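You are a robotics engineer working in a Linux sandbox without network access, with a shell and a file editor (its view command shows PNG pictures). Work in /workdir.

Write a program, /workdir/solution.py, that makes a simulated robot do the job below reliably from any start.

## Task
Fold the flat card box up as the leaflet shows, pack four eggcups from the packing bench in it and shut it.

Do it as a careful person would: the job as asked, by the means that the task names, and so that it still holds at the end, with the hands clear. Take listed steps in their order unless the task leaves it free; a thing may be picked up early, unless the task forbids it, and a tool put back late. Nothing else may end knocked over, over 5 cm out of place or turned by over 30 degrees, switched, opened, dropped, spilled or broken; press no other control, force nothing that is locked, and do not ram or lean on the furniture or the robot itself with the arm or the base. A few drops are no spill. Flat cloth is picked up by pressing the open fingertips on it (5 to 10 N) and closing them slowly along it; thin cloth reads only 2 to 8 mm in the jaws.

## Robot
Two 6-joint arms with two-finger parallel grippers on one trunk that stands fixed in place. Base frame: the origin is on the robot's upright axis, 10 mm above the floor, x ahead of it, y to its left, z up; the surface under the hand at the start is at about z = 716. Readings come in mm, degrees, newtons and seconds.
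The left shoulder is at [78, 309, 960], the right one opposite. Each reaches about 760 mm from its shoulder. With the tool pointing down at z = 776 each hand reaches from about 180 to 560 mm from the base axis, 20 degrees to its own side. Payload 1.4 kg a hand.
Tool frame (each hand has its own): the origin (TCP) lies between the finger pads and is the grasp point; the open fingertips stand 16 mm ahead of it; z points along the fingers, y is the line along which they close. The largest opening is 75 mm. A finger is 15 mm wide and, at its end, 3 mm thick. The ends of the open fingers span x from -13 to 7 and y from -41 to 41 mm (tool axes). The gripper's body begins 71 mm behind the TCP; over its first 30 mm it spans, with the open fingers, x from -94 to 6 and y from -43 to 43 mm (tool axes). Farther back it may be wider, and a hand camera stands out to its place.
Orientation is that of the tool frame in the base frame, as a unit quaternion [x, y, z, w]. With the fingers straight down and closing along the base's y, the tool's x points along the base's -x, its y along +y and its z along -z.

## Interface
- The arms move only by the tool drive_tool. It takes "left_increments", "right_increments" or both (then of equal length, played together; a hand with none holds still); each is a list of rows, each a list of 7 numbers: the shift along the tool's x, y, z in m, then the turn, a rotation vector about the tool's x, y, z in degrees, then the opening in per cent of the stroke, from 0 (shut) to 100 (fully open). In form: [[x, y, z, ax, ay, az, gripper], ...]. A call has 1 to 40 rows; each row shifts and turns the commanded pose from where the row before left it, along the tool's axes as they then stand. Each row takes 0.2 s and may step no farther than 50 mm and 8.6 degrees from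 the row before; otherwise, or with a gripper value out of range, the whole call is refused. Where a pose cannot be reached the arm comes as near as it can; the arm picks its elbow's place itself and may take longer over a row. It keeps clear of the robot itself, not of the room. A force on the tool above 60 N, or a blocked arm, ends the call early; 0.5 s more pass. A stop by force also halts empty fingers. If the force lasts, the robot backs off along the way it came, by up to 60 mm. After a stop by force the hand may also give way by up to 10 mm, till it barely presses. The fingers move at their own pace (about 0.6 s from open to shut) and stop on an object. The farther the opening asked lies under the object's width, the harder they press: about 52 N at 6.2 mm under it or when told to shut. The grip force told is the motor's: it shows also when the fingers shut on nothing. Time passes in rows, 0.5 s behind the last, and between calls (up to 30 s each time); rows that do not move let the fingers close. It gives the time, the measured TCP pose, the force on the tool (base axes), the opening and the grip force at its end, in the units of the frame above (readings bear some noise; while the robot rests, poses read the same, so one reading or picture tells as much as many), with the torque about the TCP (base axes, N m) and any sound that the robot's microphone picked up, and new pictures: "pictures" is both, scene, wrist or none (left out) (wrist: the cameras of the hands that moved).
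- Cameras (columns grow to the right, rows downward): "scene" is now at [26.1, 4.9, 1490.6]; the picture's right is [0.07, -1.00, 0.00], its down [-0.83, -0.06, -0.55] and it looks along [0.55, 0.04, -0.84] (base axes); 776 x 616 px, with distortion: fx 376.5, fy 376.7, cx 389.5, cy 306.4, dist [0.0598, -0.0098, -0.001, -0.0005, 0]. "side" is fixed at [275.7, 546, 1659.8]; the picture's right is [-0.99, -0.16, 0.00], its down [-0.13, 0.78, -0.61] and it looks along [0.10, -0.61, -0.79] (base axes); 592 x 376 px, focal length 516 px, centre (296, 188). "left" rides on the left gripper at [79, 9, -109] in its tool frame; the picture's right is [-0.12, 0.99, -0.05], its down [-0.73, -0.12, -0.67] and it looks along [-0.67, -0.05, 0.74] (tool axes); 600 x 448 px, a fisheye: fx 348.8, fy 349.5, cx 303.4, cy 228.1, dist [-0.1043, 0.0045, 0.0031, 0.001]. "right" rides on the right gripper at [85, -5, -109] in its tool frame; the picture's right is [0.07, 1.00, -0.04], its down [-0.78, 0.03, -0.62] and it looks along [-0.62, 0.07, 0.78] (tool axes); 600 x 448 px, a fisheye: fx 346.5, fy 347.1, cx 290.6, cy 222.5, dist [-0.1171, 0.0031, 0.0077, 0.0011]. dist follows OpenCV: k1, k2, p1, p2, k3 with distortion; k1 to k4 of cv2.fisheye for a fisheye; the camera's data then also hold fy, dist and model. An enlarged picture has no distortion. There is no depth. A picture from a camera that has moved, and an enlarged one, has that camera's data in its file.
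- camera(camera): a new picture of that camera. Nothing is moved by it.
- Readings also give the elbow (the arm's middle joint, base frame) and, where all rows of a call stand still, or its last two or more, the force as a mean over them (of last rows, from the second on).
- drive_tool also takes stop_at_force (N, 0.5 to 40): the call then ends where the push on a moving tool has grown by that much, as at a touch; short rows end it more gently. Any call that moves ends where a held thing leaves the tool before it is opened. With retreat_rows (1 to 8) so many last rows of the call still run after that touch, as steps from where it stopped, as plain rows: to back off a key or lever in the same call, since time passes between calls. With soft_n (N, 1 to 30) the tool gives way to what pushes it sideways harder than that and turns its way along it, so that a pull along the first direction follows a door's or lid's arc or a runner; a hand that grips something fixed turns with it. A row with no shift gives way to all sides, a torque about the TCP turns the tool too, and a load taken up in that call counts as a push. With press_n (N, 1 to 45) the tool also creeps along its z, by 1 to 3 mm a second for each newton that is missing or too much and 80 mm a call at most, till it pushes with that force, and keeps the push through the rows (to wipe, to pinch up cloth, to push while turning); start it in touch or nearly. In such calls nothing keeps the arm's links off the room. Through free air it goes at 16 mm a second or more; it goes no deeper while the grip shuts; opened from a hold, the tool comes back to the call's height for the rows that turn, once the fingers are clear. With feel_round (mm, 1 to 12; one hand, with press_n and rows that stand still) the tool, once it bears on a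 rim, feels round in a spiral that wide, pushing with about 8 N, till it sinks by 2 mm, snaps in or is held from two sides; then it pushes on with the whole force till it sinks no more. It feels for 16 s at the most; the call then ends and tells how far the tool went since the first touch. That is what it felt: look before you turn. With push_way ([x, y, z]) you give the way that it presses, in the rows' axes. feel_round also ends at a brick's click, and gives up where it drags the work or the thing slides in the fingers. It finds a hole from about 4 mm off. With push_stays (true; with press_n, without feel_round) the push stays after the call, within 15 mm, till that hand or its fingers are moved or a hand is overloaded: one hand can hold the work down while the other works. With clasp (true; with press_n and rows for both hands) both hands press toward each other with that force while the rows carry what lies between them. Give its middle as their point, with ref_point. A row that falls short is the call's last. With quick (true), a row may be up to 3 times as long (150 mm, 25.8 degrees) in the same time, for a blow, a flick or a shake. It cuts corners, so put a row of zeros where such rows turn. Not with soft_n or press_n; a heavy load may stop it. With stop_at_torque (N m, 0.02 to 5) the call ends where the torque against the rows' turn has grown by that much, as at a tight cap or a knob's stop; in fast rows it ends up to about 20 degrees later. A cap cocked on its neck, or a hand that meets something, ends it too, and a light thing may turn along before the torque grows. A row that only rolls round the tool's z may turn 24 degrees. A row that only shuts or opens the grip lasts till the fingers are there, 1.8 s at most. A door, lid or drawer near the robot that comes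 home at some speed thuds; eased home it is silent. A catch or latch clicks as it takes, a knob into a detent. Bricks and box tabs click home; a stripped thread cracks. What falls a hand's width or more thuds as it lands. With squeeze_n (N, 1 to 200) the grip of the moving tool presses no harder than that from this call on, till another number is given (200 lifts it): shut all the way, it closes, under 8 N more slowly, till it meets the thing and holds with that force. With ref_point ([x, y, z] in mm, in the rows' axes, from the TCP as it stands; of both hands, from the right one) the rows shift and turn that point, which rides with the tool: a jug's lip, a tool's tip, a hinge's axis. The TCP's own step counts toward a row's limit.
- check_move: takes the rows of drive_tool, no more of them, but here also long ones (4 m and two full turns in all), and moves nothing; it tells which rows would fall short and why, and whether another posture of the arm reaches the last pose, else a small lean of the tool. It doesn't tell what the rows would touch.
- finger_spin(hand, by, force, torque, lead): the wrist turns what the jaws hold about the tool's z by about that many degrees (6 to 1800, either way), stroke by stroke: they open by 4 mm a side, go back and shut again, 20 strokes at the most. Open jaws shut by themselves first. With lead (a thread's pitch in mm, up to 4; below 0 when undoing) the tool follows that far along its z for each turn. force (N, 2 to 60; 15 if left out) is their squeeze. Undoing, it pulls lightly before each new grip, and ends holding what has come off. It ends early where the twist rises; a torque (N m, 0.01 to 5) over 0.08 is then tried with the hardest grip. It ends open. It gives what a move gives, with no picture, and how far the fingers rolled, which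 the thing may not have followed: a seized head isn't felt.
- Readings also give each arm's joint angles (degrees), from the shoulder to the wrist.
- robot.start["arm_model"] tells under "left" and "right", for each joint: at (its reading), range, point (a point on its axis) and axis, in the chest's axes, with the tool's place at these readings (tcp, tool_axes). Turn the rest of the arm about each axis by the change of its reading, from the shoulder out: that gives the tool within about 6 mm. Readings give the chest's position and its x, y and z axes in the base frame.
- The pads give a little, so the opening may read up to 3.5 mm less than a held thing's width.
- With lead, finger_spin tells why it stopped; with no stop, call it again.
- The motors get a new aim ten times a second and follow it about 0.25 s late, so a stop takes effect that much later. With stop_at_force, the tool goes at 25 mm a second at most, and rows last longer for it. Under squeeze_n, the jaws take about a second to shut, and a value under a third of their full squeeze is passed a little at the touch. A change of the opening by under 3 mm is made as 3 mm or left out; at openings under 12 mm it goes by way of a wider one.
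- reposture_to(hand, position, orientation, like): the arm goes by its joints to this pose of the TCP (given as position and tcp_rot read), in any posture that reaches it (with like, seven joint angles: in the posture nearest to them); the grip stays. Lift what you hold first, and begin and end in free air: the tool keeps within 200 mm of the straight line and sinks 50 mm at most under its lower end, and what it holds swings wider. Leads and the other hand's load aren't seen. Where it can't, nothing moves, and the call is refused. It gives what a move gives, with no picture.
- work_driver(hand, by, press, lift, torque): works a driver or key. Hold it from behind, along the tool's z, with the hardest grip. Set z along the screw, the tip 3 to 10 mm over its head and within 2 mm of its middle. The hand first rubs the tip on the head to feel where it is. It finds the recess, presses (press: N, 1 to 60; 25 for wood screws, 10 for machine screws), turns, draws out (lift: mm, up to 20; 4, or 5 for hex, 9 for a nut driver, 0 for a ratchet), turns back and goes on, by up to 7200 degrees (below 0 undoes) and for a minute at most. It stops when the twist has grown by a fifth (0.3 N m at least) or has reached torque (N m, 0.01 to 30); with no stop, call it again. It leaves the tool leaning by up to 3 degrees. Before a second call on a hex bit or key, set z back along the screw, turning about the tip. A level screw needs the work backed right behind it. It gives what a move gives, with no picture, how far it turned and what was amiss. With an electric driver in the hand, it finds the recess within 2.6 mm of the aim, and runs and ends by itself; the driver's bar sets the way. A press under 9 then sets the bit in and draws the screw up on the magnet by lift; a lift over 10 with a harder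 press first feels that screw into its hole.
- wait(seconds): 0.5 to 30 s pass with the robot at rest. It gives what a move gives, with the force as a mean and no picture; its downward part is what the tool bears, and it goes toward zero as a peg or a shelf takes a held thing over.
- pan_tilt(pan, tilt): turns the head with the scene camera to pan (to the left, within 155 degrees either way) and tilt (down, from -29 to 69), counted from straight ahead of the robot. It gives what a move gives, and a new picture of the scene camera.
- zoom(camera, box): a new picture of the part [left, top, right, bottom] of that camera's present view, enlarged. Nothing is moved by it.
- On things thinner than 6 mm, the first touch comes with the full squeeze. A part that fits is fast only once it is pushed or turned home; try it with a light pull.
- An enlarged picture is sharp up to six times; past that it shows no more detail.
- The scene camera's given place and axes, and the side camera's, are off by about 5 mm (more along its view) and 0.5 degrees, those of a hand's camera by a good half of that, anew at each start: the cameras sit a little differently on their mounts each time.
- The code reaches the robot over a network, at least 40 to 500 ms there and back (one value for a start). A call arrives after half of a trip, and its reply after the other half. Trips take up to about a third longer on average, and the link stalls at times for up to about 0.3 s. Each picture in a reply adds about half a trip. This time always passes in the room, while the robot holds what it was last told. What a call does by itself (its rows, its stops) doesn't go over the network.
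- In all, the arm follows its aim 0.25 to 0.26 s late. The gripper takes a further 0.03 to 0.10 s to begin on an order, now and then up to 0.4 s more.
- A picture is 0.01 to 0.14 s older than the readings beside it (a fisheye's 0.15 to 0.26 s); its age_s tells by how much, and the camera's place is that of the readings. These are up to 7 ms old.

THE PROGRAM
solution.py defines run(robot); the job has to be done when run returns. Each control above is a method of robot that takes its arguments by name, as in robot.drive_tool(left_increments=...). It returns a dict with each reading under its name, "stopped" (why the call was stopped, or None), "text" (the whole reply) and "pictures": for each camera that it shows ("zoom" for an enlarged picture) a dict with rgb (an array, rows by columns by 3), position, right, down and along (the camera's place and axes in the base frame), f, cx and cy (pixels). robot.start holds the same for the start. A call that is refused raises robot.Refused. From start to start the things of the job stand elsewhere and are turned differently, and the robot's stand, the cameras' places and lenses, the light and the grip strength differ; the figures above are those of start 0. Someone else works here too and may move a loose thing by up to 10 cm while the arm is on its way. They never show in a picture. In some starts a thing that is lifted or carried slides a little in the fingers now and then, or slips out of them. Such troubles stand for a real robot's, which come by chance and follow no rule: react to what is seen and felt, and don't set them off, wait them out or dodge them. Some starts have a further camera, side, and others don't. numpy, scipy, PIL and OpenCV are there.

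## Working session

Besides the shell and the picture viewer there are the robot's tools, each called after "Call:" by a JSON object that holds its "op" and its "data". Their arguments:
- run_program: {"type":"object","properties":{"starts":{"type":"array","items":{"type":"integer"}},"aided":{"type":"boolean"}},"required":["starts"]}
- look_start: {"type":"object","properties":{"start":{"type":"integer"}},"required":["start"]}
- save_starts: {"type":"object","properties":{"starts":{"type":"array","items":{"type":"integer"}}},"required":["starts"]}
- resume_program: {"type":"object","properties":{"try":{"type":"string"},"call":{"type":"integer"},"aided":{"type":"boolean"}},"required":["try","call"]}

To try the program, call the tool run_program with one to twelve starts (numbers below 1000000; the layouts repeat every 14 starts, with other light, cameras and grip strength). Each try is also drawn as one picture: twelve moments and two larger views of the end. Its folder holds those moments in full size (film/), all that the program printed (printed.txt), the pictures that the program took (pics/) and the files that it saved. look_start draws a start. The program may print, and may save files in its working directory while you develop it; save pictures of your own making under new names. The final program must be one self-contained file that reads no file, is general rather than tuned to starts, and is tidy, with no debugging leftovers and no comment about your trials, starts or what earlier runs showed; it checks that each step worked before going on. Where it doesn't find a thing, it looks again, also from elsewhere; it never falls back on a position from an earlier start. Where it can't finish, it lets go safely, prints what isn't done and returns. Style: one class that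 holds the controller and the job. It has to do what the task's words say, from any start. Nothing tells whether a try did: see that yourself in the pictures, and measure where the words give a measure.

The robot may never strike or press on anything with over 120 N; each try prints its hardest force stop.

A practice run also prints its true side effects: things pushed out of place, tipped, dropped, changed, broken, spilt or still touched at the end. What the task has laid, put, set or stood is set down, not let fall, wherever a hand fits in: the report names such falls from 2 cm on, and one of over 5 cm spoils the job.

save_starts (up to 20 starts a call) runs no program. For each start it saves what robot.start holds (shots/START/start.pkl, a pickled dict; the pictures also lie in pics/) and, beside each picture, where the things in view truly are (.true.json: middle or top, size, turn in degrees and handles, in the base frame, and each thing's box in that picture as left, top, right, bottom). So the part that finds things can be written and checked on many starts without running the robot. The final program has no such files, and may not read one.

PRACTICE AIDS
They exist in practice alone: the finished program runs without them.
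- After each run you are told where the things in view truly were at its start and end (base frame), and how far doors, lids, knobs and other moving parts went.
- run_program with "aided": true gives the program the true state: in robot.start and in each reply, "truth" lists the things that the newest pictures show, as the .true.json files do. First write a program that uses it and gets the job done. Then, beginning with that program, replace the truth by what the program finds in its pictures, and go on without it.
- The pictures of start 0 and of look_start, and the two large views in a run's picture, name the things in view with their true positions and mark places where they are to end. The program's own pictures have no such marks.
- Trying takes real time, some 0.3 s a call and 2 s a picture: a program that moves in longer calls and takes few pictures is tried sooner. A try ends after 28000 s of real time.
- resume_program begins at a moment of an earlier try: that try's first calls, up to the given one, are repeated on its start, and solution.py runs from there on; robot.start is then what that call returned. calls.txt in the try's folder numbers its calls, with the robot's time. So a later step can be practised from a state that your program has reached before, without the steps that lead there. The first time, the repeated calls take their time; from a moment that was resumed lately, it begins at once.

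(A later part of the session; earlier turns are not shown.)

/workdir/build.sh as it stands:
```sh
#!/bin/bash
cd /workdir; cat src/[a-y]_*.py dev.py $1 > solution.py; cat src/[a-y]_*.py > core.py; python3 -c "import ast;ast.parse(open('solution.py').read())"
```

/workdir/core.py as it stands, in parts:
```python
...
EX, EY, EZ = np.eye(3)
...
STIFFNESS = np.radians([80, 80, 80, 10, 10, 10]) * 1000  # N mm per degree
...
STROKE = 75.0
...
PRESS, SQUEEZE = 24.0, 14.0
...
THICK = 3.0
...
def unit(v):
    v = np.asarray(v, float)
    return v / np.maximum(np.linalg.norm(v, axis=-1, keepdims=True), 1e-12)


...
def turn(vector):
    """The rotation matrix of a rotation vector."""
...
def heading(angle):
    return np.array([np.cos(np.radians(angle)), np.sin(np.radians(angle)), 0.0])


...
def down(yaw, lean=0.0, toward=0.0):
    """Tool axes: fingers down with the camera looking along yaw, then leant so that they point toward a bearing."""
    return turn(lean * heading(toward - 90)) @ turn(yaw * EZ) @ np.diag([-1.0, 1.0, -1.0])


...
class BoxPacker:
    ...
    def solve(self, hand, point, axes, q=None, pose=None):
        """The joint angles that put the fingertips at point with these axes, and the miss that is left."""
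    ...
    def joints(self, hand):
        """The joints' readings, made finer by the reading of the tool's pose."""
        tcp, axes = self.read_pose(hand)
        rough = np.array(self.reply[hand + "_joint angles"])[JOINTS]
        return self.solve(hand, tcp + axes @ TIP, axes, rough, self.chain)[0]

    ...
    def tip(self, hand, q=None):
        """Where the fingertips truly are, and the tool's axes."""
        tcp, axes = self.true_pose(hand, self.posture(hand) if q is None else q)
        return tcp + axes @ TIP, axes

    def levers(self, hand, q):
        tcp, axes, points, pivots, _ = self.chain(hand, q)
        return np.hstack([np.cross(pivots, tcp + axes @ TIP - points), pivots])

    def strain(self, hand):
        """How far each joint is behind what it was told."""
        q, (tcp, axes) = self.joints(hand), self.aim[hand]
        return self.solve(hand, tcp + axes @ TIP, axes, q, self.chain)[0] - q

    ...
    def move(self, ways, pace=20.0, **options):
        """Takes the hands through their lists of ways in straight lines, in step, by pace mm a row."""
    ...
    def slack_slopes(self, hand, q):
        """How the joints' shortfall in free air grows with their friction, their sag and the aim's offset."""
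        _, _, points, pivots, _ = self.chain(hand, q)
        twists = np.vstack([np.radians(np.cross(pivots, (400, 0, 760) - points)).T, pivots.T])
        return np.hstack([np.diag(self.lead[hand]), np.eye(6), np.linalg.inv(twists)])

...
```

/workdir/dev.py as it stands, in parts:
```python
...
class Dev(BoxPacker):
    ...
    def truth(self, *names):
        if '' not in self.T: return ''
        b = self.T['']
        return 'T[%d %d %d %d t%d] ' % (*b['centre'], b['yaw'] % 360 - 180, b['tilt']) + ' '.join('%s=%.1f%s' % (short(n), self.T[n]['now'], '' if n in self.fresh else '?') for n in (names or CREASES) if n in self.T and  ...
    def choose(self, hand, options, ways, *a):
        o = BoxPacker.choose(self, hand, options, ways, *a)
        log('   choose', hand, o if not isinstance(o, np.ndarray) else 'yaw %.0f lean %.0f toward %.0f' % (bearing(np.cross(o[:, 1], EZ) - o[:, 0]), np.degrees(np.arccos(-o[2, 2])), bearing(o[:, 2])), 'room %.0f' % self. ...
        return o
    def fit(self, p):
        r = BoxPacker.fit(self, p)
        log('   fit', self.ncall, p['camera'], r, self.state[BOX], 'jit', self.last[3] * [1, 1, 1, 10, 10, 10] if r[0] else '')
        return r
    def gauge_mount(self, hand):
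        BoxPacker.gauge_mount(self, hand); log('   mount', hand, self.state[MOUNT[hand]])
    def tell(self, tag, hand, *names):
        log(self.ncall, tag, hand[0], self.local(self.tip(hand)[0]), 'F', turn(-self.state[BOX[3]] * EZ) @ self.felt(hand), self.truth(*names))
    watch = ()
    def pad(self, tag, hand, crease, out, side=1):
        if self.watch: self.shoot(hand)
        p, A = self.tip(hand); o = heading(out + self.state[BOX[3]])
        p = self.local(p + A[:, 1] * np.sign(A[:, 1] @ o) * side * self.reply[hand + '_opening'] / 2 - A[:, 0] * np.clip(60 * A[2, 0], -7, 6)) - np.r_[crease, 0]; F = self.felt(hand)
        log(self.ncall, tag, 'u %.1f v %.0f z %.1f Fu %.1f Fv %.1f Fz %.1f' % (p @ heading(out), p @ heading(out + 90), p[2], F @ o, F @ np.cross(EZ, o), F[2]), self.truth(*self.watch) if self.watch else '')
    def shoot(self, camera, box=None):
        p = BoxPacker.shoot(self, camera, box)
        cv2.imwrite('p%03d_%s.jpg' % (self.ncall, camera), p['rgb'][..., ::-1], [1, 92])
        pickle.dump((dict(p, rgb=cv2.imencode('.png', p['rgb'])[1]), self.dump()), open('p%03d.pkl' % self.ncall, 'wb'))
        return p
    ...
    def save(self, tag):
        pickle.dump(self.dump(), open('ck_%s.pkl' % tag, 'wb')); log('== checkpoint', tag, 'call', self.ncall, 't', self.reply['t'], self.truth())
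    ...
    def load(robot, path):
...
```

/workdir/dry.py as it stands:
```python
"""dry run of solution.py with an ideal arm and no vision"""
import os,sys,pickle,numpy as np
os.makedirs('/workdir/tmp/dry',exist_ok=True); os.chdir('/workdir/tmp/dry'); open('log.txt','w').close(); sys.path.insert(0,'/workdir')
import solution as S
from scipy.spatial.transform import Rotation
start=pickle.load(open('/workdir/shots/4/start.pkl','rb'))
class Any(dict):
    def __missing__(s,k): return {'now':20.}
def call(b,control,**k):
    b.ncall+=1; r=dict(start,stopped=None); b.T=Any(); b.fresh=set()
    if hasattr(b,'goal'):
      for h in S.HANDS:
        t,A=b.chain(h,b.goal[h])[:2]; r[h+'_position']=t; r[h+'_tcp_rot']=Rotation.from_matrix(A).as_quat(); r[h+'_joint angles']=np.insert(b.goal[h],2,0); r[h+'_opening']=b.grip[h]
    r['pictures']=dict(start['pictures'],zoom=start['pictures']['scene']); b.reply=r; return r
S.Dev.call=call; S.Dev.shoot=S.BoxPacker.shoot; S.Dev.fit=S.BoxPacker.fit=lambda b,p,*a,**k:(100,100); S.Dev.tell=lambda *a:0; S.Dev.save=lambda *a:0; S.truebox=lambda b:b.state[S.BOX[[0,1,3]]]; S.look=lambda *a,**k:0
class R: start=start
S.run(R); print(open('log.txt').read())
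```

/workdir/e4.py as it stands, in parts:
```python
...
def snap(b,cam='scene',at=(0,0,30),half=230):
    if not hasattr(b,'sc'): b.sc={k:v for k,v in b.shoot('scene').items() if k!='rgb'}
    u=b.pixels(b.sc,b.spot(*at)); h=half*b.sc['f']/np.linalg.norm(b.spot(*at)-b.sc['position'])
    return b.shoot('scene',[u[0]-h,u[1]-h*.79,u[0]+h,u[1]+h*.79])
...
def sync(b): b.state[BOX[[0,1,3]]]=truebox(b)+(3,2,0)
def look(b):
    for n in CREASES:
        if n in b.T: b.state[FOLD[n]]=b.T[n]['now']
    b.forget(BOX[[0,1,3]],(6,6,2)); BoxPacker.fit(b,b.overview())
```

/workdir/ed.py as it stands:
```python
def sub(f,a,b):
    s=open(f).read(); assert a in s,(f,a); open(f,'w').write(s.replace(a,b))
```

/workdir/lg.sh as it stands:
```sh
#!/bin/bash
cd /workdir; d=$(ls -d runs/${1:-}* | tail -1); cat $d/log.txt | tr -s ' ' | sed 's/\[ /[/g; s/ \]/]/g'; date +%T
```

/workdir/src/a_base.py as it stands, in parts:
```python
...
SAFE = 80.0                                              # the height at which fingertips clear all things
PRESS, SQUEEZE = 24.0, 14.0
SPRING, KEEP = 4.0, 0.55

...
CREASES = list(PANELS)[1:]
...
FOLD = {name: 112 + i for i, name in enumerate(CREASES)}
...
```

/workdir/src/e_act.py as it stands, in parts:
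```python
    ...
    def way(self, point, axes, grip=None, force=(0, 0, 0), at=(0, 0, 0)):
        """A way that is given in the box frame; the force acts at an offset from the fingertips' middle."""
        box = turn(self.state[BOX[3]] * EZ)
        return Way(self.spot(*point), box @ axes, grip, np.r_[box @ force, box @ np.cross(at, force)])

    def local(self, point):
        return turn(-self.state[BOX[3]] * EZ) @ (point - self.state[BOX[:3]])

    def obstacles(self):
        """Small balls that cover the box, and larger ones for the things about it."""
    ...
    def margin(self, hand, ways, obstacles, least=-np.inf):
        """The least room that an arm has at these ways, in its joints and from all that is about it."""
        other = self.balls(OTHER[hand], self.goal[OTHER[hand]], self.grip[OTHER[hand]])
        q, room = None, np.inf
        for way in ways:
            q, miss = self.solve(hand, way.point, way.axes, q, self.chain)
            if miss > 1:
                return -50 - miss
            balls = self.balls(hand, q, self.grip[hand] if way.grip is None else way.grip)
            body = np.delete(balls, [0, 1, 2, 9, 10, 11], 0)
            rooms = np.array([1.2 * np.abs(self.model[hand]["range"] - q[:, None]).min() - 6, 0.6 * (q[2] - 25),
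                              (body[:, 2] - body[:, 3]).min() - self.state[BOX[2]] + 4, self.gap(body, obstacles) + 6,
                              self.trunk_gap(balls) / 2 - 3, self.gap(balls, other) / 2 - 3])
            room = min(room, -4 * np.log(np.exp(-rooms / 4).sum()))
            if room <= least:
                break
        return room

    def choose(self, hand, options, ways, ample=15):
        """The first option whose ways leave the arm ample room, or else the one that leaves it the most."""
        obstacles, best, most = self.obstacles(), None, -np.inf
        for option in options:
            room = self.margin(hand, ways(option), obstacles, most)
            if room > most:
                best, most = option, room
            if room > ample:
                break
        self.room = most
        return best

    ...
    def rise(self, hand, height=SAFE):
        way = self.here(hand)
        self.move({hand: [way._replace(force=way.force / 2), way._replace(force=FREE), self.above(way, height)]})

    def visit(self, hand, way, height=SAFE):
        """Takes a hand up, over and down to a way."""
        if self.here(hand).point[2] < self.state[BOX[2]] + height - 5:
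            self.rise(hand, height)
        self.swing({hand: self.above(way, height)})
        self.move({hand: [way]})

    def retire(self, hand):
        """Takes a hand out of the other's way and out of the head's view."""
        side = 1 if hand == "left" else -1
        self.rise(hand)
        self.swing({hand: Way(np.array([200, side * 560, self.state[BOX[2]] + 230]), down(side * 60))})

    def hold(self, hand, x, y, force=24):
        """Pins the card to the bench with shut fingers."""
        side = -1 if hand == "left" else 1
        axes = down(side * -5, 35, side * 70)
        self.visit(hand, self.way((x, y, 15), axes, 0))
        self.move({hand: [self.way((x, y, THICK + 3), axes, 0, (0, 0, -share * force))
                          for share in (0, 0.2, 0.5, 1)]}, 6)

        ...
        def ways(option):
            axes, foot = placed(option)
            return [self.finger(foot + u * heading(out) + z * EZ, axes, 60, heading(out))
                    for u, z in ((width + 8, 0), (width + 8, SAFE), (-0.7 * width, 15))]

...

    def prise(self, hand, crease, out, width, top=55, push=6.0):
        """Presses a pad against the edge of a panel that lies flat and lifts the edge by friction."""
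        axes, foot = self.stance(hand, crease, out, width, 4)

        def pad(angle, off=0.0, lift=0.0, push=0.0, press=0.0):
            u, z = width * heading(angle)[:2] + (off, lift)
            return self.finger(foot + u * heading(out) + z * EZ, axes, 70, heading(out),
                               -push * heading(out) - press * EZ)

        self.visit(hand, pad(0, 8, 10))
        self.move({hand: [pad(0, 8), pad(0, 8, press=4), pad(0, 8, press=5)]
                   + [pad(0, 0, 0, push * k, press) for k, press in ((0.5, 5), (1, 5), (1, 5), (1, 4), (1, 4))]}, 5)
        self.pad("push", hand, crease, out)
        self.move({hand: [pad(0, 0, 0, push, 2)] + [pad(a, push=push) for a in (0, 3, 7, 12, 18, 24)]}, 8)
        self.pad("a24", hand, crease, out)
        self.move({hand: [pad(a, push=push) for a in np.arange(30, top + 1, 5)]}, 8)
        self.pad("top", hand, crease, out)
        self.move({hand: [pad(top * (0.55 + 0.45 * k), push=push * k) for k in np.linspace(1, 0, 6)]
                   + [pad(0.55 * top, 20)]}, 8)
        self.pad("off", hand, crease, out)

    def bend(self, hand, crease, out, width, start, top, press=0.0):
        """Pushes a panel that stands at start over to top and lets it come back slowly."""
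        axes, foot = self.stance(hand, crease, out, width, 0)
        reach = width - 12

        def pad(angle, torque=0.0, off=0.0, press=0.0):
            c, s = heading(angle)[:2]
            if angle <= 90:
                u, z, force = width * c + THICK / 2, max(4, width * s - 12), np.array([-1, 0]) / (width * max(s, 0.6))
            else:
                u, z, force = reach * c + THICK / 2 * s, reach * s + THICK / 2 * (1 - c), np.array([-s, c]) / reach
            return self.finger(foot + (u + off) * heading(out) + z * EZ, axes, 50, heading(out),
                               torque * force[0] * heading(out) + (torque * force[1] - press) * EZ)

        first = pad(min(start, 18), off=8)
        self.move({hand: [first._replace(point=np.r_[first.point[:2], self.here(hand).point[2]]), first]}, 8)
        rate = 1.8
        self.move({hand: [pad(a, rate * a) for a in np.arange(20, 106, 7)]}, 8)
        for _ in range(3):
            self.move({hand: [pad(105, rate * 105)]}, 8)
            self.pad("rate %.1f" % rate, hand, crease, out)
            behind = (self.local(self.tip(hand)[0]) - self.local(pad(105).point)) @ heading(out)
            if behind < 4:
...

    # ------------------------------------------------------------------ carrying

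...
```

Call:
{"op": "resume_program", "data": {"try": "021_start4", "call": 128, "aided": true}}

```text
start 4: the program ran to its end; ended at 367 s after 67 calls; force stops 0; side effects: cup box is still touched; picture: runs/029_start4/film.png
truly, at the start (base frame, mm): flat card box middle [351.0, -161.0, 718.0], turned 171.0 degrees; eggcup middle [532.0, 34.0, 735.0], turned -174.0 degrees; flat card box inside top [351.0, -163.0, 720.0], turned 171.0 degrees; eggcup middle [316.0, 134.0, 735.0], turned 69.0 degrees; eggcup middle [448.0, 103.0, 735.0], turned 138.0 degrees; eggcup middle [262.0, 31.0, 735.0], turned -32.0 degrees; flat card box right side middle [245.0, -144.0, 718.0], turned to -0.0 degrees (shut 90.0, open 0.0); flat card box inner wall middle [377.0, 7.0, 718.0], turned to -0.0 degrees (shut 90.0, open 0.0); flat card box wall top middle [373.0, -22.0, 718.0], turned to -0.0 degrees (shut 90.0, open 0.0); flat card box right back ear middle [228.0, -255.0, 718.0], turned to 0.0 degrees (shut 90.0, open 0.0); flat card box back wall middle [334.0, -272.0, 718.0], turned to -0.0 degrees (shut 90.0, open 0.0); flat card box right front ear middle [263.0, -33.0, 718.0], turned to -0.0 degrees (shut 90.0, open 0.0); flat card box front wall middle [369.0, -50.0, 718.0], turned to -0.0 degrees (shut 90.0, open 0.0); flat card box left side middle [457.0, -178.0, 718.0], turned to -0.0 degrees (shut 90.0, open 0.0); flat card box left back ear middle [440.0, -288.0, 718.0], turned to 0.0 degrees (shut 90.0, open 0.0); flat card box left front ear middle [474.0, -66.0, 718.0], turned to -0.0 degrees (shut 90.0, open 0.0)
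truly, at the end (base frame, mm): flat card box middle [399.0, -16.0, 718.0], turned 178.0 degrees; eggcup middle [474.0, 300.0, 735.0], turned 165.0 degrees; flat card box inside top [399.0, -18.0, 720.0], turned 178.0 degrees; eggcup middle [393.0, 322.0, 735.0], turned 106.0 degrees; eggcup middle [553.0, 268.0, 735.0], turned -147.0 degrees; eggcup middle [305.0, 321.0, 735.0], turned 25.0 degrees; flat card box right back ear middle [289.0, -125.0, 719.0], turned to 0.0 degrees (shut 90.0, open 0.0); flat card box front wall middle [402.0, 96.0, 718.0], turned to 0.1 degrees (shut 90.0, open 0.0); flat card box right side middle [292.0, -13.0, 719.0], turned to 1.1 degrees (shut 90.0, open 0.0); flat card box wall top middle [403.0, 125.0, 718.0], turned to -0.0 degrees (shut 90.0, open 0.0); flat card box left side middle [506.0, -20.0, 718.0], turned to 0.0 degrees (shut 90.0, open 0.0); flat card box left front ear middle [509.0, 93.0, 718.0], turned to 0.0 degrees (shut 90.0, open 0.0); flat card box inner wall middle [404.0, 153.0, 718.0], turned to -0.0 degrees (shut 90.0, open 0.0); flat card box right front ear middle [295.0, 99.0, 719.0], turned to 0.0 degrees (shut 90.0, open 0.0); flat card box back wall middle [396.0, -129.0, 718.0], turned to 0.0 degrees (shut 90.0, open 0.0); flat card box right lid wing middle [296.0, -236.0, 718.0], turned to 0.0 degrees (shut 90.0, open 0.0)
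truly, parts that move: flat card box right side turns from 90 (shut) to 0 (open) degrees: -0 at the start, -0 to 6 on the way, 1.1 at the end; flat card box inner wall turns from 90 (shut) to 0 (open) degrees: -0 at the start, -0 to -0 on the way, -0 at the end; flat card box wall top turns from 90 (shut) to 0 (open) degrees: -0 at the start, -0 to -0 on the way, -0 at the end; flat card box right back ear turns from 90 (shut) to 0 (open) degrees: 0 at the start, 0 to 0 on the way, 0 at the end; flat card box back wall turns from 90 (shut) to 0 (open) degrees: -0 at the start, -0 to -0 on the way, 0 at the end; flat card box right front ear turns from 90 (shut) to 0 (open) degrees: -0 at the start, -0 to -0 on the way, 0 at the end; flat card box front wall turns from 90 (shut) to 0 (open) degrees: -0 at the start, -0 to 0.1 on the way, 0.1 at the end; flat card box left side turns from 90 (shut) to 0 (open) degrees: -0 at the start, -0 to -0 on the way, 0 at the end
```

```bash
cd /workdir && ./lg.sh | tail -n +3
```

```text
tilt 30 roll 3 push 4.5 grip 70 [59.5 0.6 -6.2] [49.6 0.5 -3.4] [42.9 9. 3.3] OK
tilt 20 roll 3 push 4.5 grip 70 [58.7 0.8 -5.7] [48.2 0.6 -4.6] [47.6 6.1 2.8] OK
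T[398 -16 718 -2 t0] NS=-0.0
tilt 10 roll 3 push 4.5 grip 70 [58.6 0.8 -5.] [49. 0.8 -1.9] [48.7 6.2 3.8] OK
tilt 0 roll 3 push 4.5 grip 70 [56.9 1. -3.7] [48.6 1.2 -3.2] [47.9 6.4 2.2] OK
T[398 -16 718 -2 t0] NS=0.0
tilt 30 roll 9 push 4.5 grip 70 [57.9 1. -7.1] [49.2 0.4 -7.7] [28. 14.8 1.3] lost
tilt 20 roll 9 push 4.5 grip 70 [57.1 0.9 -3.7] [49. 0.6 -2.8] [25.8 16.6 1.7] lost
T[398 -16 718 -2 t0] NS=0.5
tilt 10 roll 9 push 4.5 grip 70 [57.9 1. -3.5] [49.3 1.1 -1.2] [29. 13.2 1.9] lost
tilt 0 roll 9 push 4.5 grip 70 [57.9 1.2 -3.] [48.5 1.3 -0.6] [48.3 6.5 4.5] OK
T[398 -16 718 -2 t0] NS=0.0
tilt 20 roll 16 push 4.5 grip 70 [61.1 1.1 -5.9] [61.5 0.4 -8.4] [21.8 19.1 5.9] lost
tilt 0 roll 16 push 4.5 grip 70 [57.7 1.8 -2.8] [48.2 1.7 -1.8] [47.6 7.1 4.4] OK
T[399 -16 718 -2 t0] NS=0.0
tilt 20 roll 5 push 4.5 grip 0 [62.4 0.8 -4.7] [50.8 0.4 -3.4] [25. 19.8 0.6] lost
tilt 20 roll 13 push 4.5 grip 0 [63.2 1.2 -4.8] [50.3 0.8 -0.5] [27.6 20.8 7.4] lost
T[399 -16 718 -2 t0] NS=1.1
 !! gap 74 trunk 4
 !! gap 82 trunk 5
 >> 195 right hand out of reach, approached as far as the arm can: row 6 (row 6: the arm would meet the robot's body; short by 12.0 mm and 2.0 degrees)
Traceback (most recent call last):
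 File "solution.py", line 971, in trial
 b.move({hand: [pad(0,9,6),pad(0, 9), pad(0, 9, press=N), pad(0, 9, press=N)]},5); s=[uz()]
 ~~~~~~^^^^^^^^^^^^^^^^^^^^^^^^^^^^^^^^^^^^^^^^^^^^^^^^^^^^^^^^^^^^^^^^^^^^^^^^^^
 File "solution.py", line 399, in move
 self.play(tracks, **options)
 ~~~~~~~~~^^^^^^^^^^^^^^^^^^^
 File "solution.py", line 933, in play
 BoxPacker.play(self, tracks, **o)
 ~~~~~~~~~~~~~~^^^^^^^^^^^^^^^^^^^
 File "solution.py", line 372, in play
 raise RuntimeError(f"a move was cut short: {trouble}")
RuntimeError: a move was cut short: right hand out of reach, approached as far as the arm can

17:46:56
```

```bash
cd /workdir && python3 - <<'E'
s=open('src/e_act.py').read(); i=s.index('    def prise('); j=s.index('    def bend(')
s=s[:i]+'''    def prise(self, hand, crease, out, width, top=55, PRESS=28):
        """Pinches a flat panel's edge against a finger that stands behind its crease, and rolls it up."""
        def jaws(option, angle, grip, press=0.0, share=0.85, off=0.0, lift=0.0):
            flip, tilt, along = option
            span = width + 11 if off == 0 else grip
            outer = (width * heading(angle)[0] + off) * heading(out) + width * heading(angle)[1] * EZ
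            inner = (width + off - span) * heading(out) + THICK * EZ
            axes = (turn(np.degrees(np.arcsin(unit(outer - inner)[2])) * heading(out - 90))
                    @ down(out + 90 * flip, tilt, out + 90 * flip))
            foot = np.r_[crease, lift + 7 * np.sin(np.radians(tilt))] + along * heading(out + 90)
            return self.way(foot + (inner + outer) / 2, axes, grip, -press * EZ, share * (inner - outer) / 2)

        option = self.choose(hand, [(f, t, a) for t in (0, 5, 10) for f in (1, -1) for a in (0, -20, 20)],
                             lambda o: [jaws(o, 0, STROKE, off=8, lift=15), jaws(o, top, STROKE)], 2)
        snug, wide = width + 11, min(STROKE, width + 28)
        self.visit(hand, jaws(option, 25, wide, off=8, lift=40))
        self.move({hand: [jaws(option, 0, wide, off=8, lift=10)]})
        self.move({hand: [jaws(option, -1, wide, press, 0, off=8) for press in (0, 3, 5)]
                   + [jaws(option, -1, snug, 5, 0)] * 3}, 5)
        self.pad("snug", hand, crease, out)
        self.move({hand: [jaws(option, -1, snug, k * PRESS, 0.85 * k) for k in (0.4, 0.7, 1, 1)]
                   + [jaws(option, -1, snug - 3.2, PRESS)] * 3}, 5)
        self.pad("pinch", hand, crease, out)
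        for A in ((0, 2, 4, 6), (8, 10, 13), (16, 19, 22), (26, 30, 34), range(38, top + 1, 4)):
            self.move({hand: [jaws(option, a, snug - 3.2 * (1 + (a > 7) + (a > 33)), PRESS) for a in A]})
            self.pad("a %d" % A[-1], hand, crease, out)
        end = jaws(option, 0.6 * top, wide, 8)
        self.move({hand: [jaws(option, a, snug - 9.6, PRESS / 2) for a in np.arange(top, 0.6 * top, -6)] + [end] * 3
                   + [jaws(option, 0.6 * top, wide, off=8, lift=z) for z in (5, 40)]})
        self.pad("off", hand, crease, out)

'''+s[j:]
open('src/e_act.py','w').write(s)
from ed import sub
sub('dev.py',"""        if self.watch: self.shoot(hand)
""","""        if self.watch and tag.split()[0] in self.tags: self.shoot(hand)
        q = self.joints(hand); L = self.levers(hand, q); Wr = np.linalg.solve(L / STIFFNESS[:, None], self.strain(hand) - self.slack_slopes(hand, q) @ self.slack[hand][0])
""")
sub('dev.py',"    watch = ()\n","    watch = (); tags = ('off', 'bent', 'rate')\n")
sub('dev.py',"""F[2]), self.truth(*self.watch) if self.watch else '')""","""F[2]), 'T %.0f g %.1f %.0f' % ((Wr[3:] + np.cross(A[:, 1] * np.sign(A[:, 1] @ o) * self.reply[hand + '_opening'] / 2, Wr[:3])) @ np.cross(o, EZ), self.reply[hand + '_opening'], self.reply[hand + '_grasp_force']), self.truth(*self.watch) if self.fresh else '')""")
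E
cat > e5.py <<'E'
def main(robot):
    b=Dev.load(robot,'/workdir/runs/021_start4/ck_a.pkl')
    for h,name,c,out,w in (('right','near side',(-81.5,-30),180,50.2),('right','far side',(81.5,-85),0,50.2),('right','far wing',(77,-230),0,41.6),('right','flap',(0,-299),-90,40),('left','inner',(0,138),90,53.4)):
        b.watch=(name,) if h=='right' else ('front','rim','inner')
        if h=='left': b.retire('right')
        b.prise(h,c,out,w); b.rise(h); look(b)
    b.save('b')
E
./build.sh "e4.py e5.py" && python3 dry.py | cut -c1-160 | grep -v " u " | tail -n +3
```

```text
   choose right (-1, 10, 20) room 2
   choose right (1, 0, 0) room 11
   choose right (1, 0, 0) room 10
   choose right (1, 0, 0) room 9
   choose left (-1, 5, 0) room 3
```

```bash
cd /workdir && python3 - <<'E'
from ed import sub
sub('src/e_act.py','''            room = min(room, -4''','''            self.rooms = np.minimum(rooms, self.rooms if room < np.inf else rooms)  # DEV
            room = min(room, -4''')
sub('src/e_act.py','        self.room = most\n','')
sub('dev.py',"'room %.0f' % self.room)","'room %.0f' % self.margin(hand, ways(o), self.obstacles()), ' '.join('%s%.0f' % p for p in zip(('joint', 'elbow', 'bench', 'box', 'trunk', 'arm'), self.rooms) if p[1] < 12))")
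E
./build.sh "e4.py e5.py" && python3 dry.py | cut -c1-160 | grep -v " u " | tail -n +3
```

```text
   choose right (-1, 10, 20) room 2 joint2
   choose right (1, 0, 0) room 11 bench11
   choose right (1, 0, 0) room 10 bench10
   choose right (1, 0, 0) room 9 bench9
   choose left (-1, 5, 0) room 3 joint4
```

```bash
cd /workdir && sed -i 's/top=55, PRESS=28/top=50, PRESS=28/; s/jaws(o, top, STROKE)\], 2)/jaws(o, top, STROKE)], -1)/' src/e_act.py && ./build.sh "e4.py e5.py" && python3 dry.py | cut -c1-160 | grep -v " u " | tail -n +3
```

```text
   choose right (-1, 0, 20) room -0 joint-0
   choose right (1, 0, 0) room 14 
   choose right (1, 0, 0) room 13 
   choose right (1, 0, 0) room 12 
   choose left (-1, 0, 0) room 2 joint3
```

Call:
{"op": "resume_program", "data": {"try": "021_start4", "call": 128, "aided": true}}

```text
start 4: the program ran to its end; ended at 372 s after 72 calls; force stops 0; side effects: none; picture: runs/030_start4/film.png
truly, at the start (base frame, mm): flat card box middle [351.0, -161.0, 718.0], turned 171.0 degrees; eggcup middle [532.0, 34.0, 735.0], turned -174.0 degrees; flat card box inside top [351.0, -163.0, 720.0], turned 171.0 degrees; eggcup middle [316.0, 134.0, 735.0], turned 69.0 degrees; eggcup middle [448.0, 103.0, 735.0], turned 138.0 degrees; eggcup middle [262.0, 31.0, 735.0], turned -32.0 degrees; flat card box right side middle [245.0, -144.0, 718.0], turned to -0.0 degrees (shut 90.0, open 0.0); flat card box inner wall middle [377.0, 7.0, 718.0], turned to -0.0 degrees (shut 90.0, open 0.0); flat card box wall top middle [373.0, -22.0, 718.0], turned to -0.0 degrees (shut 90.0, open 0.0); flat card box right back ear middle [228.0, -255.0, 718.0], turned to 0.0 degrees (shut 90.0, open 0.0); flat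 card box back wall middle [334.0, -272.0, 718.0], turned to -0.0 degrees (shut 90.0, open 0.0); flat card box right front ear middle [263.0, -33.0, 718.0], turned to -0.0 degrees (shut 90.0, open 0.0); flat card box front wall middle [369.0, -50.0, 718.0], turned to -0.0 degrees (shut 90.0, open 0.0); flat card box left side middle [457.0, -178.0, 718.0], turned to -0.0 degrees (shut 90.0, open 0.0); flat card box left back ear middle [440.0, -288.0, 718.0], turned to 0.0 degrees (shut 90.0, open 0.0); flat card box left front ear middle [474.0, -66.0, 718.0], turned to -0.0 degrees (shut 90.0, open 0.0)
truly, at the end (base frame, mm): flat card box middle [388.0, -19.0, 718.0], turned 176.0 degrees; eggcup middle [474.0, 300.0, 735.0], turned 165.0 degrees; flat card box inside top [388.0, -21.0, 720.0], turned 176.0 degrees; eggcup middle [393.0, 322.0, 735.0], turned 106.0 degrees; eggcup middle [553.0, 268.0, 735.0], turned -147.0 degrees; eggcup middle [305.0, 321.0, 735.0], turned 25.0 degrees; flat card box inner wall middle [401.0, 149.0, 725.0], turned to 16.5 degrees (shut 90.0, open 0.0); flat card box wall top middle [399.0, 122.0, 718.0], turned to 0.0 degrees (shut 90.0, open 0.0); flat card box front wall middle [397.0, 93.0, 718.0], turned to -0.0 degrees (shut 90.0, open 0.0); flat card box left front ear middle [503.0, 85.0, 718.0], turned to -0.0 degrees (shut 90.0, open 0.0); flat card box right front ear middle [290.0, 101.0, 722.0], turned to -0.0 degrees (shut 90.0, open 0.0); flat card box left side middle [495.0, -27.0, 718.0], turned to 0.8 degrees (shut 90.0, open 0.0); flat card box right side middle [282.0, -11.0, 722.0], turned to 8.1 degrees (shut 90.0, open 0.0); flat card box back wall middle [380.0, -131.0, 718.0], turned to 0.0 degrees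 (shut 90.0, open 0.0); flat card box left back ear middle [486.0, -139.0, 718.0], turned to 0.0 degrees (shut 90.0, open 0.0); flat card box right back ear middle [273.0, -122.0, 722.0], turned to 0.0 degrees (shut 90.0, open 0.0)
truly, parts that move: flat card box right side turns from 90 (shut) to 0 (open) degrees: -0 at the start, -0 to 21.1 on the way, 8.1 at the end; flat card box inner wall turns from 90 (shut) to 0 (open) degrees: -0 at the start, -0 to 19.6 on the way, 16.5 at the end; flat card box wall top turns from 90 (shut) to 0 (open) degrees: -0 at the start, -0.2 to 14.4 on the way, 0 at the end; flat card box right back ear turns from 90 (shut) to 0 (open) degrees: 0 at the start, 0 to 0 on the way, 0 at the end; flat card box back wall turns from 90 (shut) to 0 (open) degrees: -0 at the start, -0.1 to 0.1 on the way, 0 at the end; flat card box right front ear turns from 90 (shut) to 0 (open) degrees: -0 at the start, -0 to -0 on the way, -0 at the end; flat card box front wall turns from 90 (shut) to 0 (open) degrees: -0 at the start, -0.1 to 0.1 on the way, -0 at the end; flat card box left side turns from 90 (shut) to 0 (open) degrees: -0 at the start, -0 to 12.6 on the way, 0.8 at the end
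```

```bash
cd /workdir && ./lg.sh | tail -n +3
```

```text
 choose right (-1, 0, 20) room -0 joint-0
132 snug u 50.5 v 19 z 1.0 Fu -0.5 Fv 0.1 Fz -6.1 T -676 g 60.8 0 T[396 -16 718 -3 t0] NS=0.1
133 pinch u 51.7 v 20 z 0.3 Fu 0.1 Fv 0.1 Fz -28.9 T -170 g 60.2 13 T[395 -16 718 -3 t0] NS=0.1
134 a 6 u 49.8 v 20 z 4.8 Fu 0.4 Fv 0.3 Fz -30.1 T 409 g 59.9 12 T[395 -16 718 -3 t0] NS=5.0
135 a 13 u 48.2 v 19 z 11.4 Fu 0.3 Fv 0.0 Fz -29.1 T 400 g 59.5 23 T[395 -16 718 -3 t0] NS=11.9
136 a 22 u 46.5 v 19 z 19.5 Fu 0.0 Fv -0.0 Fz -29.4 T -835 g 56.9 12 T[395 -16 718 -3 t0] NS=21.1
137 a 34 u 38.9 v 19 z 27.2 Fu -0.2 Fv -0.1 Fz -28.9 T -1287 g 50.4 0 T[397 -16 718 -3 t0] NS=8.1
138 a 50 u 31.9 v 19 z 38.0 Fu -0.7 Fv -0.3 Fz -28.3 T -947 g 50.1 0 T[397 -16 718 -3 t0] NS=8.1
140 off u 52.0 v 21 z 64.6 Fu 0.2 Fv 0.2 Fz -0.8 T -710 g 75.0 0 T[400 -18 718 -3 t0] NS=8.1
 choose right (1, 0, 0) room 14 
146 snug u 53.7 v 0 z 1.1 Fu -0.8 Fv 0.1 Fz -3.6 T -6443 g 61.1 0 T[400 -18 718 -3 t0] FS=0.0
147 pinch u 53.6 v -0 z 0.8 Fu -0.2 Fv 0.2 Fz -28.4 T -460 g 59.9 12 T[400 -18 718 -3 t0] FS=0.0
148 a 6 u 51.2 v 0 z 5.2 Fu -0.1 Fv 0.1 Fz -27.9 T 1199 g 59.7 11 T[400 -18 718 -3 t0] FS=6.1
149 a 13 u 49.7 v 1 z 11.1 Fu -0.7 Fv 0.1 Fz -26.4 T -885 g 57.2 13 T[400 -18 718 -3 t0] FS=12.6
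150 a 22 u 45.7 v -0 z 17.0 Fu -1.0 Fv 0.2 Fz -25.7 T 828 g 54.0 0 T[400 -18 718 -3 t0] FS=0.8
151 a 34 u 38.0 v 0 z 24.3 Fu -1.3 Fv 0.1 Fz -25.6 T 1086 g 49.7 0 T[400 -18 718 -3 t0] FS=0.8
152 a 50 u 30.7 v -1 z 32.9 Fu -3.1 Fv -0.2 Fz -25.0 T -295 g 50.3 0 T[400 -18 718 -3 t0] FS=0.8
154 off u 51.3 v -2 z 61.6 Fu -0.6 Fv 0.3 Fz 1.1 T -895 g 75.0 0 T[395 -18 718 -3 t0] FS=0.8
 choose right (1, 0, 0) room 13 
160 snug u 45.2 v 2 z 0.9 Fu -0.1 Fv -0.3 Fz -5.6 T 619 g 52.9 0 T[395 -18 718 -3 t0] FW=0.0
161 pinch u 45.8 v 1 z 0.6 Fu -0.1 Fv 0.1 Fz -28.6 T 379 g 50.3 6 T[395 -18 718 -3 t0] FW=0.0
162 a 6 u 43.3 v 2 z 4.0 Fu -0.0 Fv -0.1 Fz -28.6 T 1588 g 50.1 5 T[395 -18 718 -3 t0] FW=5.7
163 a 13 u 42.5 v 2 z 9.1 Fu -0.4 Fv -0.0 Fz -27.4 T 270 g 49.4 18 T[395 -18 718 -3 t0] FW=12.5
164 a 22 u 40.1 v 3 z 15.0 Fu -0.3 Fv -0.1 Fz -28.0 T 1289 g 48.9 16 T[395 -18 718 -3 t0] FW=20.6
165 a 34 u 33.3 v 3 z 19.7 Fu -2.6 Fv 0.2 Fz -23.9 T 123 g 41.9 0 T[394 -17 718 -3 t0] FW=7.4
166 a 50 u 27.3 v 4 z 25.3 Fu -5.0 Fv 0.3 Fz -21.7 T 840 g 41.3 0 T[394 -17 718 -3 t0] FW=7.4
168 off u 43.2 v -2 z 60.5 Fu -0.1 Fv 0.4 Fz 0.5 T -629 g 69.3 0 T[389 -17 718 -4 t0] FW=7.4
 choose right (1, 0, 0) room 12 
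174 snug u 41.6 v -3 z 0.3 Fu -0.4 Fv 0.3 Fz -4.3 T -433 g 51.2 0 T[389 -18 718 -4 t0] flap=0.2
175 pinch u 41.9 v -3 z 0.3 Fu -0.1 Fv 0.1 Fz -28.5 T -393 g 50.4 13 T[389 -18 718 -4 t0] flap=0.3
176 a 6 u 40.0 v -3 z 3.7 Fu 0.0 Fv 0.1 Fz -27.2 T 155 g 50.3 12 T[389 -18 718 -4 t0] flap=4.8
177 a 13 u 39.6 v -3 z 8.3 Fu -0.4 Fv 0.3 Fz -26.1 T 462 g 46.7 12 T[389 -18 718 -4 t0] flap=11.1
178 a 22 u 38.1 v -2 z 14.1 Fu -0.8 Fv 0.5 Fz -25.8 T 437 g 46.3 10 T[389 -18 718 -4 t0] flap=19.0
179 a 34 u 34.6 v -2 z 21.4 Fu -1.3 Fv 0.5 Fz -26.6 T -21 g 42.5 7 T[390 -16 718 -4 t0] flap=28.0
180 a 50 u 29.8 v -2 z 30.5 Fu -2.6 Fv 0.6 Fz -25.6 T 717 g 41.9 3 T[390 -16 718 -4 t0] flap=41.6
182 off u 45.5 v -2 z 59.7 Fu -0.7 Fv -0.1 Fz 1.5 T 243 g 67.7 0 T[389 -10 718 -4 t0] flap=17.4
 choose left (-1, 0, 0) room 6 joint7
190 snug u 55.8 v 1 z 1.8 Fu -0.7 Fv -0.3 Fz -6.3 T -731 g 64.7 1 T[390 -8 718 -4 t0] front=-0.0 rim=0.0 inner=0.0
191 pinch u 54.9 v 3 z 0.8 Fu 0.0 Fv -0.1 Fz -29.7 T -814 g 62.8 10 T[390 -7 718 -4 t0] front=-0.0 rim=0.4 inner=0.0
192 a 6 u 54.2 v 2 z 7.7 Fu 0.1 Fv 0.0 Fz -29.8 T 231 g 62.7 10 T[390 -7 718 -4 t0] front=-0.1 rim=2.8 inner=2.5
193 a 13 u 53.9 v 2 z 13.6 Fu 0.0 Fv -0.2 Fz -29.0 T -172 g 62.1 23 T[390 -7 718 -4 t0] front=-0.1 rim=6.1 inner=6.7
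194 a 22 u 52.3 v 2 z 23.5 Fu -0.3 Fv -0.3 Fz -29.0 T -492 g 60.1 13 T[390 -7 718 -4 t0] front=-0.1 rim=11.0 inner=11.5
195 a 34 u 47.6 v 2 z 33.4 Fu -0.7 Fv -0.5 Fz -28.7 T -1249 g 56.6 9 T[390 -8 718 -4 t0] front=-0.1 rim=14.4 inner=19.6
196 a 50 u 41.3 v 2 z 45.3 Fu -1.4 Fv -0.1 Fz -28.8 T -2135 g 52.6 0 T[390 -14 718 -4 t0] front=-0.1 rim=-0.2 inner=16.5
198 off u 56.5 v -0 z 68.8 Fu 0.0 Fv 0.0 Fz -1.0 T -435 g 75.0 0 T[388 -19 718 -4 t0] front=-0.0 rim=0.0 inner=16.5
== checkpoint b call 200 t 372.1 T[388 -19 718 -4 t0] inner=16.5 flap=17.4? FW=7.4? NS=8.1
17:50:39
```

```bash
cd /workdir && python3 - <<'E'
s=open('src/e_act.py').read(); i=s.index('        self.move({hand: [jaws(option, -1, snug, k * PRESS'); j=s.index('    def bend(')
s=s[:i]+'''        self.move({hand: [jaws(option, -1, snug, k * PRESS, 0.85 * k) for k in (0.4, 0.7, 1)]}, 5)
        self.move({hand: [jaws(option, -1, 0, PRESS)] * 4}, 5, squeeze_n=SQUEEZE)
        self.pad("pinch", hand, crease, out)
        for A in ((0, 2, 4, 7, 10, 13, 16, 20), range(24, top + 1, 4)):
            self.move({hand: [jaws(option, a, 0, PRESS) for a in A]})
            self.pad("a %d" % A[-1], hand, crease, out)
        self.move({hand: [jaws(option, a, 0, PRESS) for a in np.arange(top, 0.5 * top, -6)]})
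        self.move({hand: [jaws(option, 0.5 * top, wide, press) for press in (PRESS / 2, 0, 0)]
                   + [jaws(option, 0.5 * top, wide, off=8, lift=z) for z in (5, 40)]}, squeeze_n=200)
        self.pad("off", hand, crease, out)

'''+s[j:]
s=s.replace('top=50, PRESS=28','SQUEEZE=9, top=52, PRESS=30').replace('''        self.pad("snug", hand, crease, out)
''','')
s=s.replace('''        self.move({hand: [jaws(option, 0, wide, off=8, lift=10)]})
''','''        self.move({hand: [jaws(option, 0, wide, off=8, lift=10)]})
''')
open('src/e_act.py','w').write(s)
from ed import sub
sub('dev.py',"""'T %.0f g %.1f %.0f' % ((Wr[3:] + np.cross(A[:, 1] * np.sign(A[:, 1] @ o) * self.reply[hand + '_opening'] / 2, Wr[:3])) @ np.cross(o, EZ), ""","""'g %.1f %.0f' % (""")
sub('dev.py',"tags = ('off', 'bent', 'rate')","tags = ()")
E
cat > e5.py <<'E'
def main(robot):
    b=Dev.load(robot,'/workdir/runs/021_start4/ck_a.pkl')
    for h,name,c,out,w,S in (('right','near side',(-81.5,-30),180,50.2,9),('right','far side',(81.5,-85),0,50.2,7),('right','far wing',(77,-230),0,41.6,9),('right','near wing',(-77,-230),180,41.6,11),('right','flap',(0,-299),-90,40,7),('left','inner',(0,138),90,53.4,9)):
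        b.watch=(name,) if h=='right' else ('front','rim','inner')
        if h=='left': b.retire('right')
        b.prise(h,c,out,w,S); b.rise(h); look(b)
    b.save('b')
E
./build.sh "e4.py e5.py" && python3 dry.py | cut -c1-160 | grep -v " u " | tail -n +3
```

```text
   choose right (-1, 5, 20) room 2 joint2
   choose right (1, 0, 0) room 12 
   choose right (1, 0, 0) room 11 bench11
   choose right (1, 0, 0) room 11 bench11
   choose right (1, 0, 0) room 11 bench11
   choose left (-1, 0, 20) room 4 joint4
```

Call:
{"op": "resume_program", "data": {"try": "021_start4", "call": 128, "aided": true}}

```text
start 4: the program ran to its end; ended at 418 s after 74 calls; force stops 0; side effects: none; picture: runs/031_start4/film.png
truly, at the start (base frame, mm): flat card box middle [351.0, -161.0, 718.0], turned 171.0 degrees; eggcup middle [532.0, 34.0, 735.0], turned -174.0 degrees; flat card box inside top [351.0, -163.0, 720.0], turned 171.0 degrees; eggcup middle [316.0, 134.0, 735.0], turned 69.0 degrees; eggcup middle [448.0, 103.0, 735.0], turned 138.0 degrees; eggcup middle [262.0, 31.0, 735.0], turned -32.0 degrees; flat card box right side middle [245.0, -144.0, 718.0], turned to -0.0 degrees (shut 90.0, open 0.0); flat card box inner wall middle [377.0, 7.0, 718.0], turned to -0.0 degrees (shut 90.0, open 0.0); flat card box wall top middle [373.0, -22.0, 718.0], turned to -0.0 degrees (shut 90.0, open 0.0); flat card box right back ear middle [228.0, -255.0, 718.0], turned to 0.0 degrees (shut 90.0, open 0.0); flat card box back wall middle [334.0, -272.0, 718.0], turned to -0.0 degrees (shut 90.0, open 0.0); flat card box right front ear middle [263.0, -33.0, 718.0], turned to -0.0 degrees (shut 90.0, open 0.0); flat card box front wall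 middle [369.0, -50.0, 718.0], turned to -0.0 degrees (shut 90.0, open 0.0); flat card box left side middle [457.0, -178.0, 718.0], turned to -0.0 degrees (shut 90.0, open 0.0); flat card box left back ear middle [440.0, -288.0, 718.0], turned to 0.0 degrees (shut 90.0, open 0.0); flat card box left front ear middle [474.0, -66.0, 718.0], turned to -0.0 degrees (shut 90.0, open 0.0)
truly, at the end (base frame, mm): flat card box middle [399.0, -16.0, 718.0], turned 177.0 degrees; eggcup middle [474.0, 300.0, 735.0], turned 165.0 degrees; flat card box inside top [399.0, -18.0, 720.0], turned 177.0 degrees; eggcup middle [393.0, 322.0, 735.0], turned 106.0 degrees; eggcup middle [553.0, 268.0, 735.0], turned -147.0 degrees; eggcup middle [305.0, 321.0, 735.0], turned 25.0 degrees; flat card box inner wall middle [407.0, 152.0, 727.0], turned to 19.1 degrees (shut 90.0, open 0.0); flat card box wall top middle [406.0, 125.0, 718.0], turned to 2.1 degrees (shut 90.0, open 0.0); flat card box front wall middle [404.0, 96.0, 718.0], turned to -0.0 degrees (shut 90.0, open 0.0); flat card box right front ear middle [299.0, 101.0, 728.0], turned to -0.0 degrees (shut 90.0, open 0.0); flat card box left front ear middle [511.0, 91.0, 718.0], turned to 0.0 degrees (shut 90.0, open 0.0); flat card box right side middle [294.0, -11.0, 728.0], turned to 22.4 degrees (shut 90.0, open 0.0); flat card box left side middle [506.0, -21.0, 718.0], turned to 0.1 degrees (shut 90.0, open 0.0); flat card box back wall middle [394.0, -128.0, 718.0], turned to -0.0 degrees (shut 90.0, open 0.0); flat card box right back ear middle [289.0, -123.0, 728.0], turned to 0.0 degrees (shut 90.0, open 0.0); flat card box left back ear middle [501.0, -133.0, 718.0], turned to 0.2 degrees (shut 90.0,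 open 0.0)
truly, parts that move: flat card box right side turns from 90 (shut) to 0 (open) degrees: -0 at the start, -0 to 49.8 on the way, 22.4 at the end; flat card box inner wall turns from 90 (shut) to 0 (open) degrees: -0 at the start, -0 to 43.9 on the way, 19.1 at the end; flat card box wall top turns from 90 (shut) to 0 (open) degrees: -0 at the start, -0 to 10.9 on the way, 2.1 at the end; flat card box right back ear turns from 90 (shut) to 0 (open) degrees: 0 at the start, 0 to 0 on the way, 0 at the end; flat card box back wall turns from 90 (shut) to 0 (open) degrees: -0 at the start, -0.1 to 0.1 on the way, -0 at the end; flat card box right front ear turns from 90 (shut) to 0 (open) degrees: -0 at the start, -0 to -0 on the way, -0 at the end; flat card box front wall turns from 90 (shut) to 0 (open) degrees: -0 at the start, -0.1 to -0 on the way, -0 at the end; flat card box left side turns from 90 (shut) to 0 (open) degrees: -0 at the start, -0 to 0.1 on the way, 0.1 at the end
```

```bash
cd /workdir && ./lg.sh | tail -n +3
```

```text
 choose right (-1, 5, 20) room 2 joint2
134 pinch u 53.7 v 27 z -1.9 Fu 0.4 Fv 0.3 Fz -29.8 g 59.3 9 T[395 -16 718 -3 t0] NS=0.1
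135 a 20 u 48.7 v 25 z 16.4 Fu -0.1 Fv -0.1 Fz -29.4 g 58.5 6 T[395 -16 718 -3 t0] NS=18.0
136 a 52 u 33.1 v 24 z 41.7 Fu -1.6 Fv -0.7 Fz -28.9 g 54.0 6 T[395 -16 718 -3 t0] NS=49.8
138 off u 54.8 v 25 z 62.7 Fu 0.1 Fv -0.1 Fz -1.1 g 75.0 0 T[399 -17 718 -3 t0] NS=22.6
 choose right (1, 0, 0) room 12 
146 pinch u 53.3 v 0 z -1.2 Fu -0.2 Fv 0.2 Fz -30.2 g 60.1 6 T[400 -18 718 -3 t0] FS=0.0
147 a 20 u 29.9 v 0 z 10.6 Fu -0.5 Fv -0.3 Fz -29.6 g 36.9 0 T[401 -17 718 -3 t0] FS=0.1
148 a 52 u -5.5 v -2 z 1.4 Fu -2.7 Fv -1.3 Fz -25.8 g 0.0 33 T[405 -18 718 -3 t0] FS=0.1
150 off u 52.2 v 1 z 58.9 Fu 0.6 Fv 0.1 Fz -0.8 g 75.0 0 T[400 -19 718 -3 t0] FS=0.1
 choose right (1, 0, 0) room 11 bench11
158 pinch u 46.1 v -1 z 0.0 Fu -0.1 Fv 0.4 Fz -30.1 g 50.7 6 T[401 -19 718 -3 t0] FW=0.1
159 a 20 u 42.3 v 1 z 13.2 Fu -1.3 Fv 0.4 Fz -27.6 g 49.7 7 T[401 -19 718 -3 t0] FW=19.7
160 a 52 u 28.2 v 3 z 30.4 Fu -5.2 Fv 0.3 Fz -24.9 g 46.1 6 T[399 -19 718 -2 t0] FW=49.7
162 off u 47.1 v 1 z 56.7 Fu 0.2 Fv -0.1 Fz -0.6 g 69.8 0 T[398 -19 718 -3 t0] FW=22.4
 choose right (1, 0, 0) room 11 bench11
170 pinch u 45.2 v -1 z -0.5 Fu 0.3 Fv 0.8 Fz -28.5 g 51.6 12 T[396 -19 718 -3 t0] NW=0.2
171 a 20 u 42.1 v 1 z 12.5 Fu 0.4 Fv 0.2 Fz -30.1 g 50.6 6 T[396 -19 718 -3 t0] NW=19.2
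172 a 52 u 30.9 v 2 z 32.7 Fu -0.8 Fv 0.0 Fz -29.9 g 41.3 6 T[396 -19 718 -3 t0] NW=46.5
174 off u 47.7 v 0 z 59.3 Fu -0.1 Fv 0.1 Fz 0.0 g 69.4 0 T[400 -16 718 -3 t0] NW=18.7
 choose right (1, 0, 0) room 11 bench11
182 pinch u 41.4 v -1 z 0.3 Fu 0.0 Fv 0.1 Fz -30.7 g 50.3 6 T[401 -16 718 -3 t0] flap=0.4
183 a 20 u 38.1 v -1 z 12.9 Fu -0.4 Fv 0.4 Fz -28.6 g 49.7 3 T[401 -16 718 -3 t0] flap=17.0
184 a 52 u 27.8 v -1 z 34.2 Fu -1.6 Fv 0.7 Fz -29.1 g 46.5 2 T[401 -16 718 -3 t0] flap=47.9
186 off u 45.7 v -3 z 56.0 Fu -0.4 Fv 0.2 Fz 1.1 g 67.9 0 T[401 -13 718 -3 t0] flap=21.5
 choose left (-1, 0, 20) room 4 joint5
196 pinch u 55.7 v 22 z 0.3 Fu 0.0 Fv -0.0 Fz -30.9 g 61.2 10 T[401 -10 718 -3 t0] front=-0.1 rim=0.4 inner=-0.0
197 a 20 u 53.4 v 21 z 19.9 Fu -0.3 Fv -0.2 Fz -30.9 g 60.3 5 T[401 -10 718 -3 t0] front=-0.1 rim=10.2 inner=9.8
198 a 52 u 36.7 v 21 z 47.7 Fu -1.3 Fv -0.7 Fz -30.5 g 55.9 6 T[401 -10 718 -3 t0] front=-0.1 rim=10.9 inner=43.9
200 off u 58.1 v 19 z 62.6 Fu -0.2 Fv 0.2 Fz -0.4 g 75.0 0 T[399 -16 718 -3 t0] front=-0.0 rim=2.1 inner=19.1
== checkpoint b call 202 t 417.9 T[399 -16 718 -3 t0] rim=2.1 inner=19.1 flap=21.5? FW=22.4? NS=22.4 NW=18.7?
17:54:23
```

```bash
cd /workdir && python3 - <<'E'
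s=open('src/e_act.py').read(); i=s.index('        first = pad(min(start, 18), off=8)'); j=s.index('    # ------------------------------------------------------------------ carrying')
s=s[:i]+'''        self.visit(hand, pad(start, off=9))
        torque = MOMENT
        self.move({hand: [pad(a, torque * min(1, (a - start) / 30)) for a in np.linspace(start, 105, 13)]}, 8)
        for _ in range(3):
            self.pad("torque %.0f" % torque, hand, crease, out)
            behind = (self.local(self.tip(hand)[0]) - self.local(pad(105).point)) @ heading(out)
            if behind < 4:
                break
            torque += 0.12 * behind * reach
            self.move({hand: [pad(105, torque)] * 2})
        self.move({hand: [pad(a, torque) for a in np.arange(110, top, 6)]
                   + [pad(top, torque, press=k * press) for k in (0, 0.5, 1)]}, 8)
        self.pad("bent", hand, crease, out)
        self.move({hand: [pad(top * (KEEP + k * (1 - KEEP)), torque * max(k, 0)) for k in np.arange(1, -0.25, -0.1)]}, 8)
        self.pad("off", hand, crease, out)
        self.rise(hand)

'''+s[j:]
s=s.replace('SQUEEZE=9, top=52, PRESS=30','top=52')
open('src/e_act.py','w').write(s)
from ed import sub
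sub('src/a_base.py','PRESS, SQUEEZE = 24.0, 14.0\nSPRING, KEEP = 4.0, 0.55','PRESS, SQUEEZE = 32.0, 11.0\nMOMENT, KEEP = 145.0, 0.55')
E
cat > e5.py <<'E'
def main(robot):
    b=Dev.load(robot,'/workdir/runs/031_start4/ck_b.pkl')
    b.retire('left'); b.watch=('far side',)
    b.prise('right',(81.5,-70),0,50.2); b.rise('right'); b.shoot('right'); sync(b)
    b.hold('left',0,30,30)
    for name,c,out in (('far side',(81.5,0),0),('near side',(-81.5,0),180)):
        b.watch=(name,name[:-4]+'front ear')
        b.bend('right',c,out,50.2,20,145,8); b.shoot('right'); sync(b); folds(b)
    b.save('c')
    b.retire('right'); b.hold('left',0,-190,30)
    for name,c,out,w in (('far wing',(77,-235),0,41.6),('near wing',(-77,-235),180,41.6),('flap',(0,-299),-90,40)):
        b.watch=(name,)
        b.bend('right',c,out,w,20,172,4); b.shoot('right'); folds(b)
    b.save('d'); snap(b)
E
cat >> e4.py <<'E'
def folds(b):
    for n in CREASES:
        if n in b.T: b.state[FOLD[n]]=b.T[n]['now']
E
sed -i 's/S.look=lambda/S.folds=S.sync=S.look=lambda/' dry.py; ./build.sh "e4.py e5.py" && python3 dry.py | cut -c1-160 | grep -v " u "
```

```text
   choose right (1, 0, 0) room 10 elbow11
   choose right (1, 30, -40) room 14 
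   choose right (-1, 30, -40) room 14 
   choose right (1, 20, -40) room 11 arm11
   choose right (-1, 20, -40) room 11 arm11
   choose right (1, 40, -40) room 3 joint10 trunk6 arm5
```

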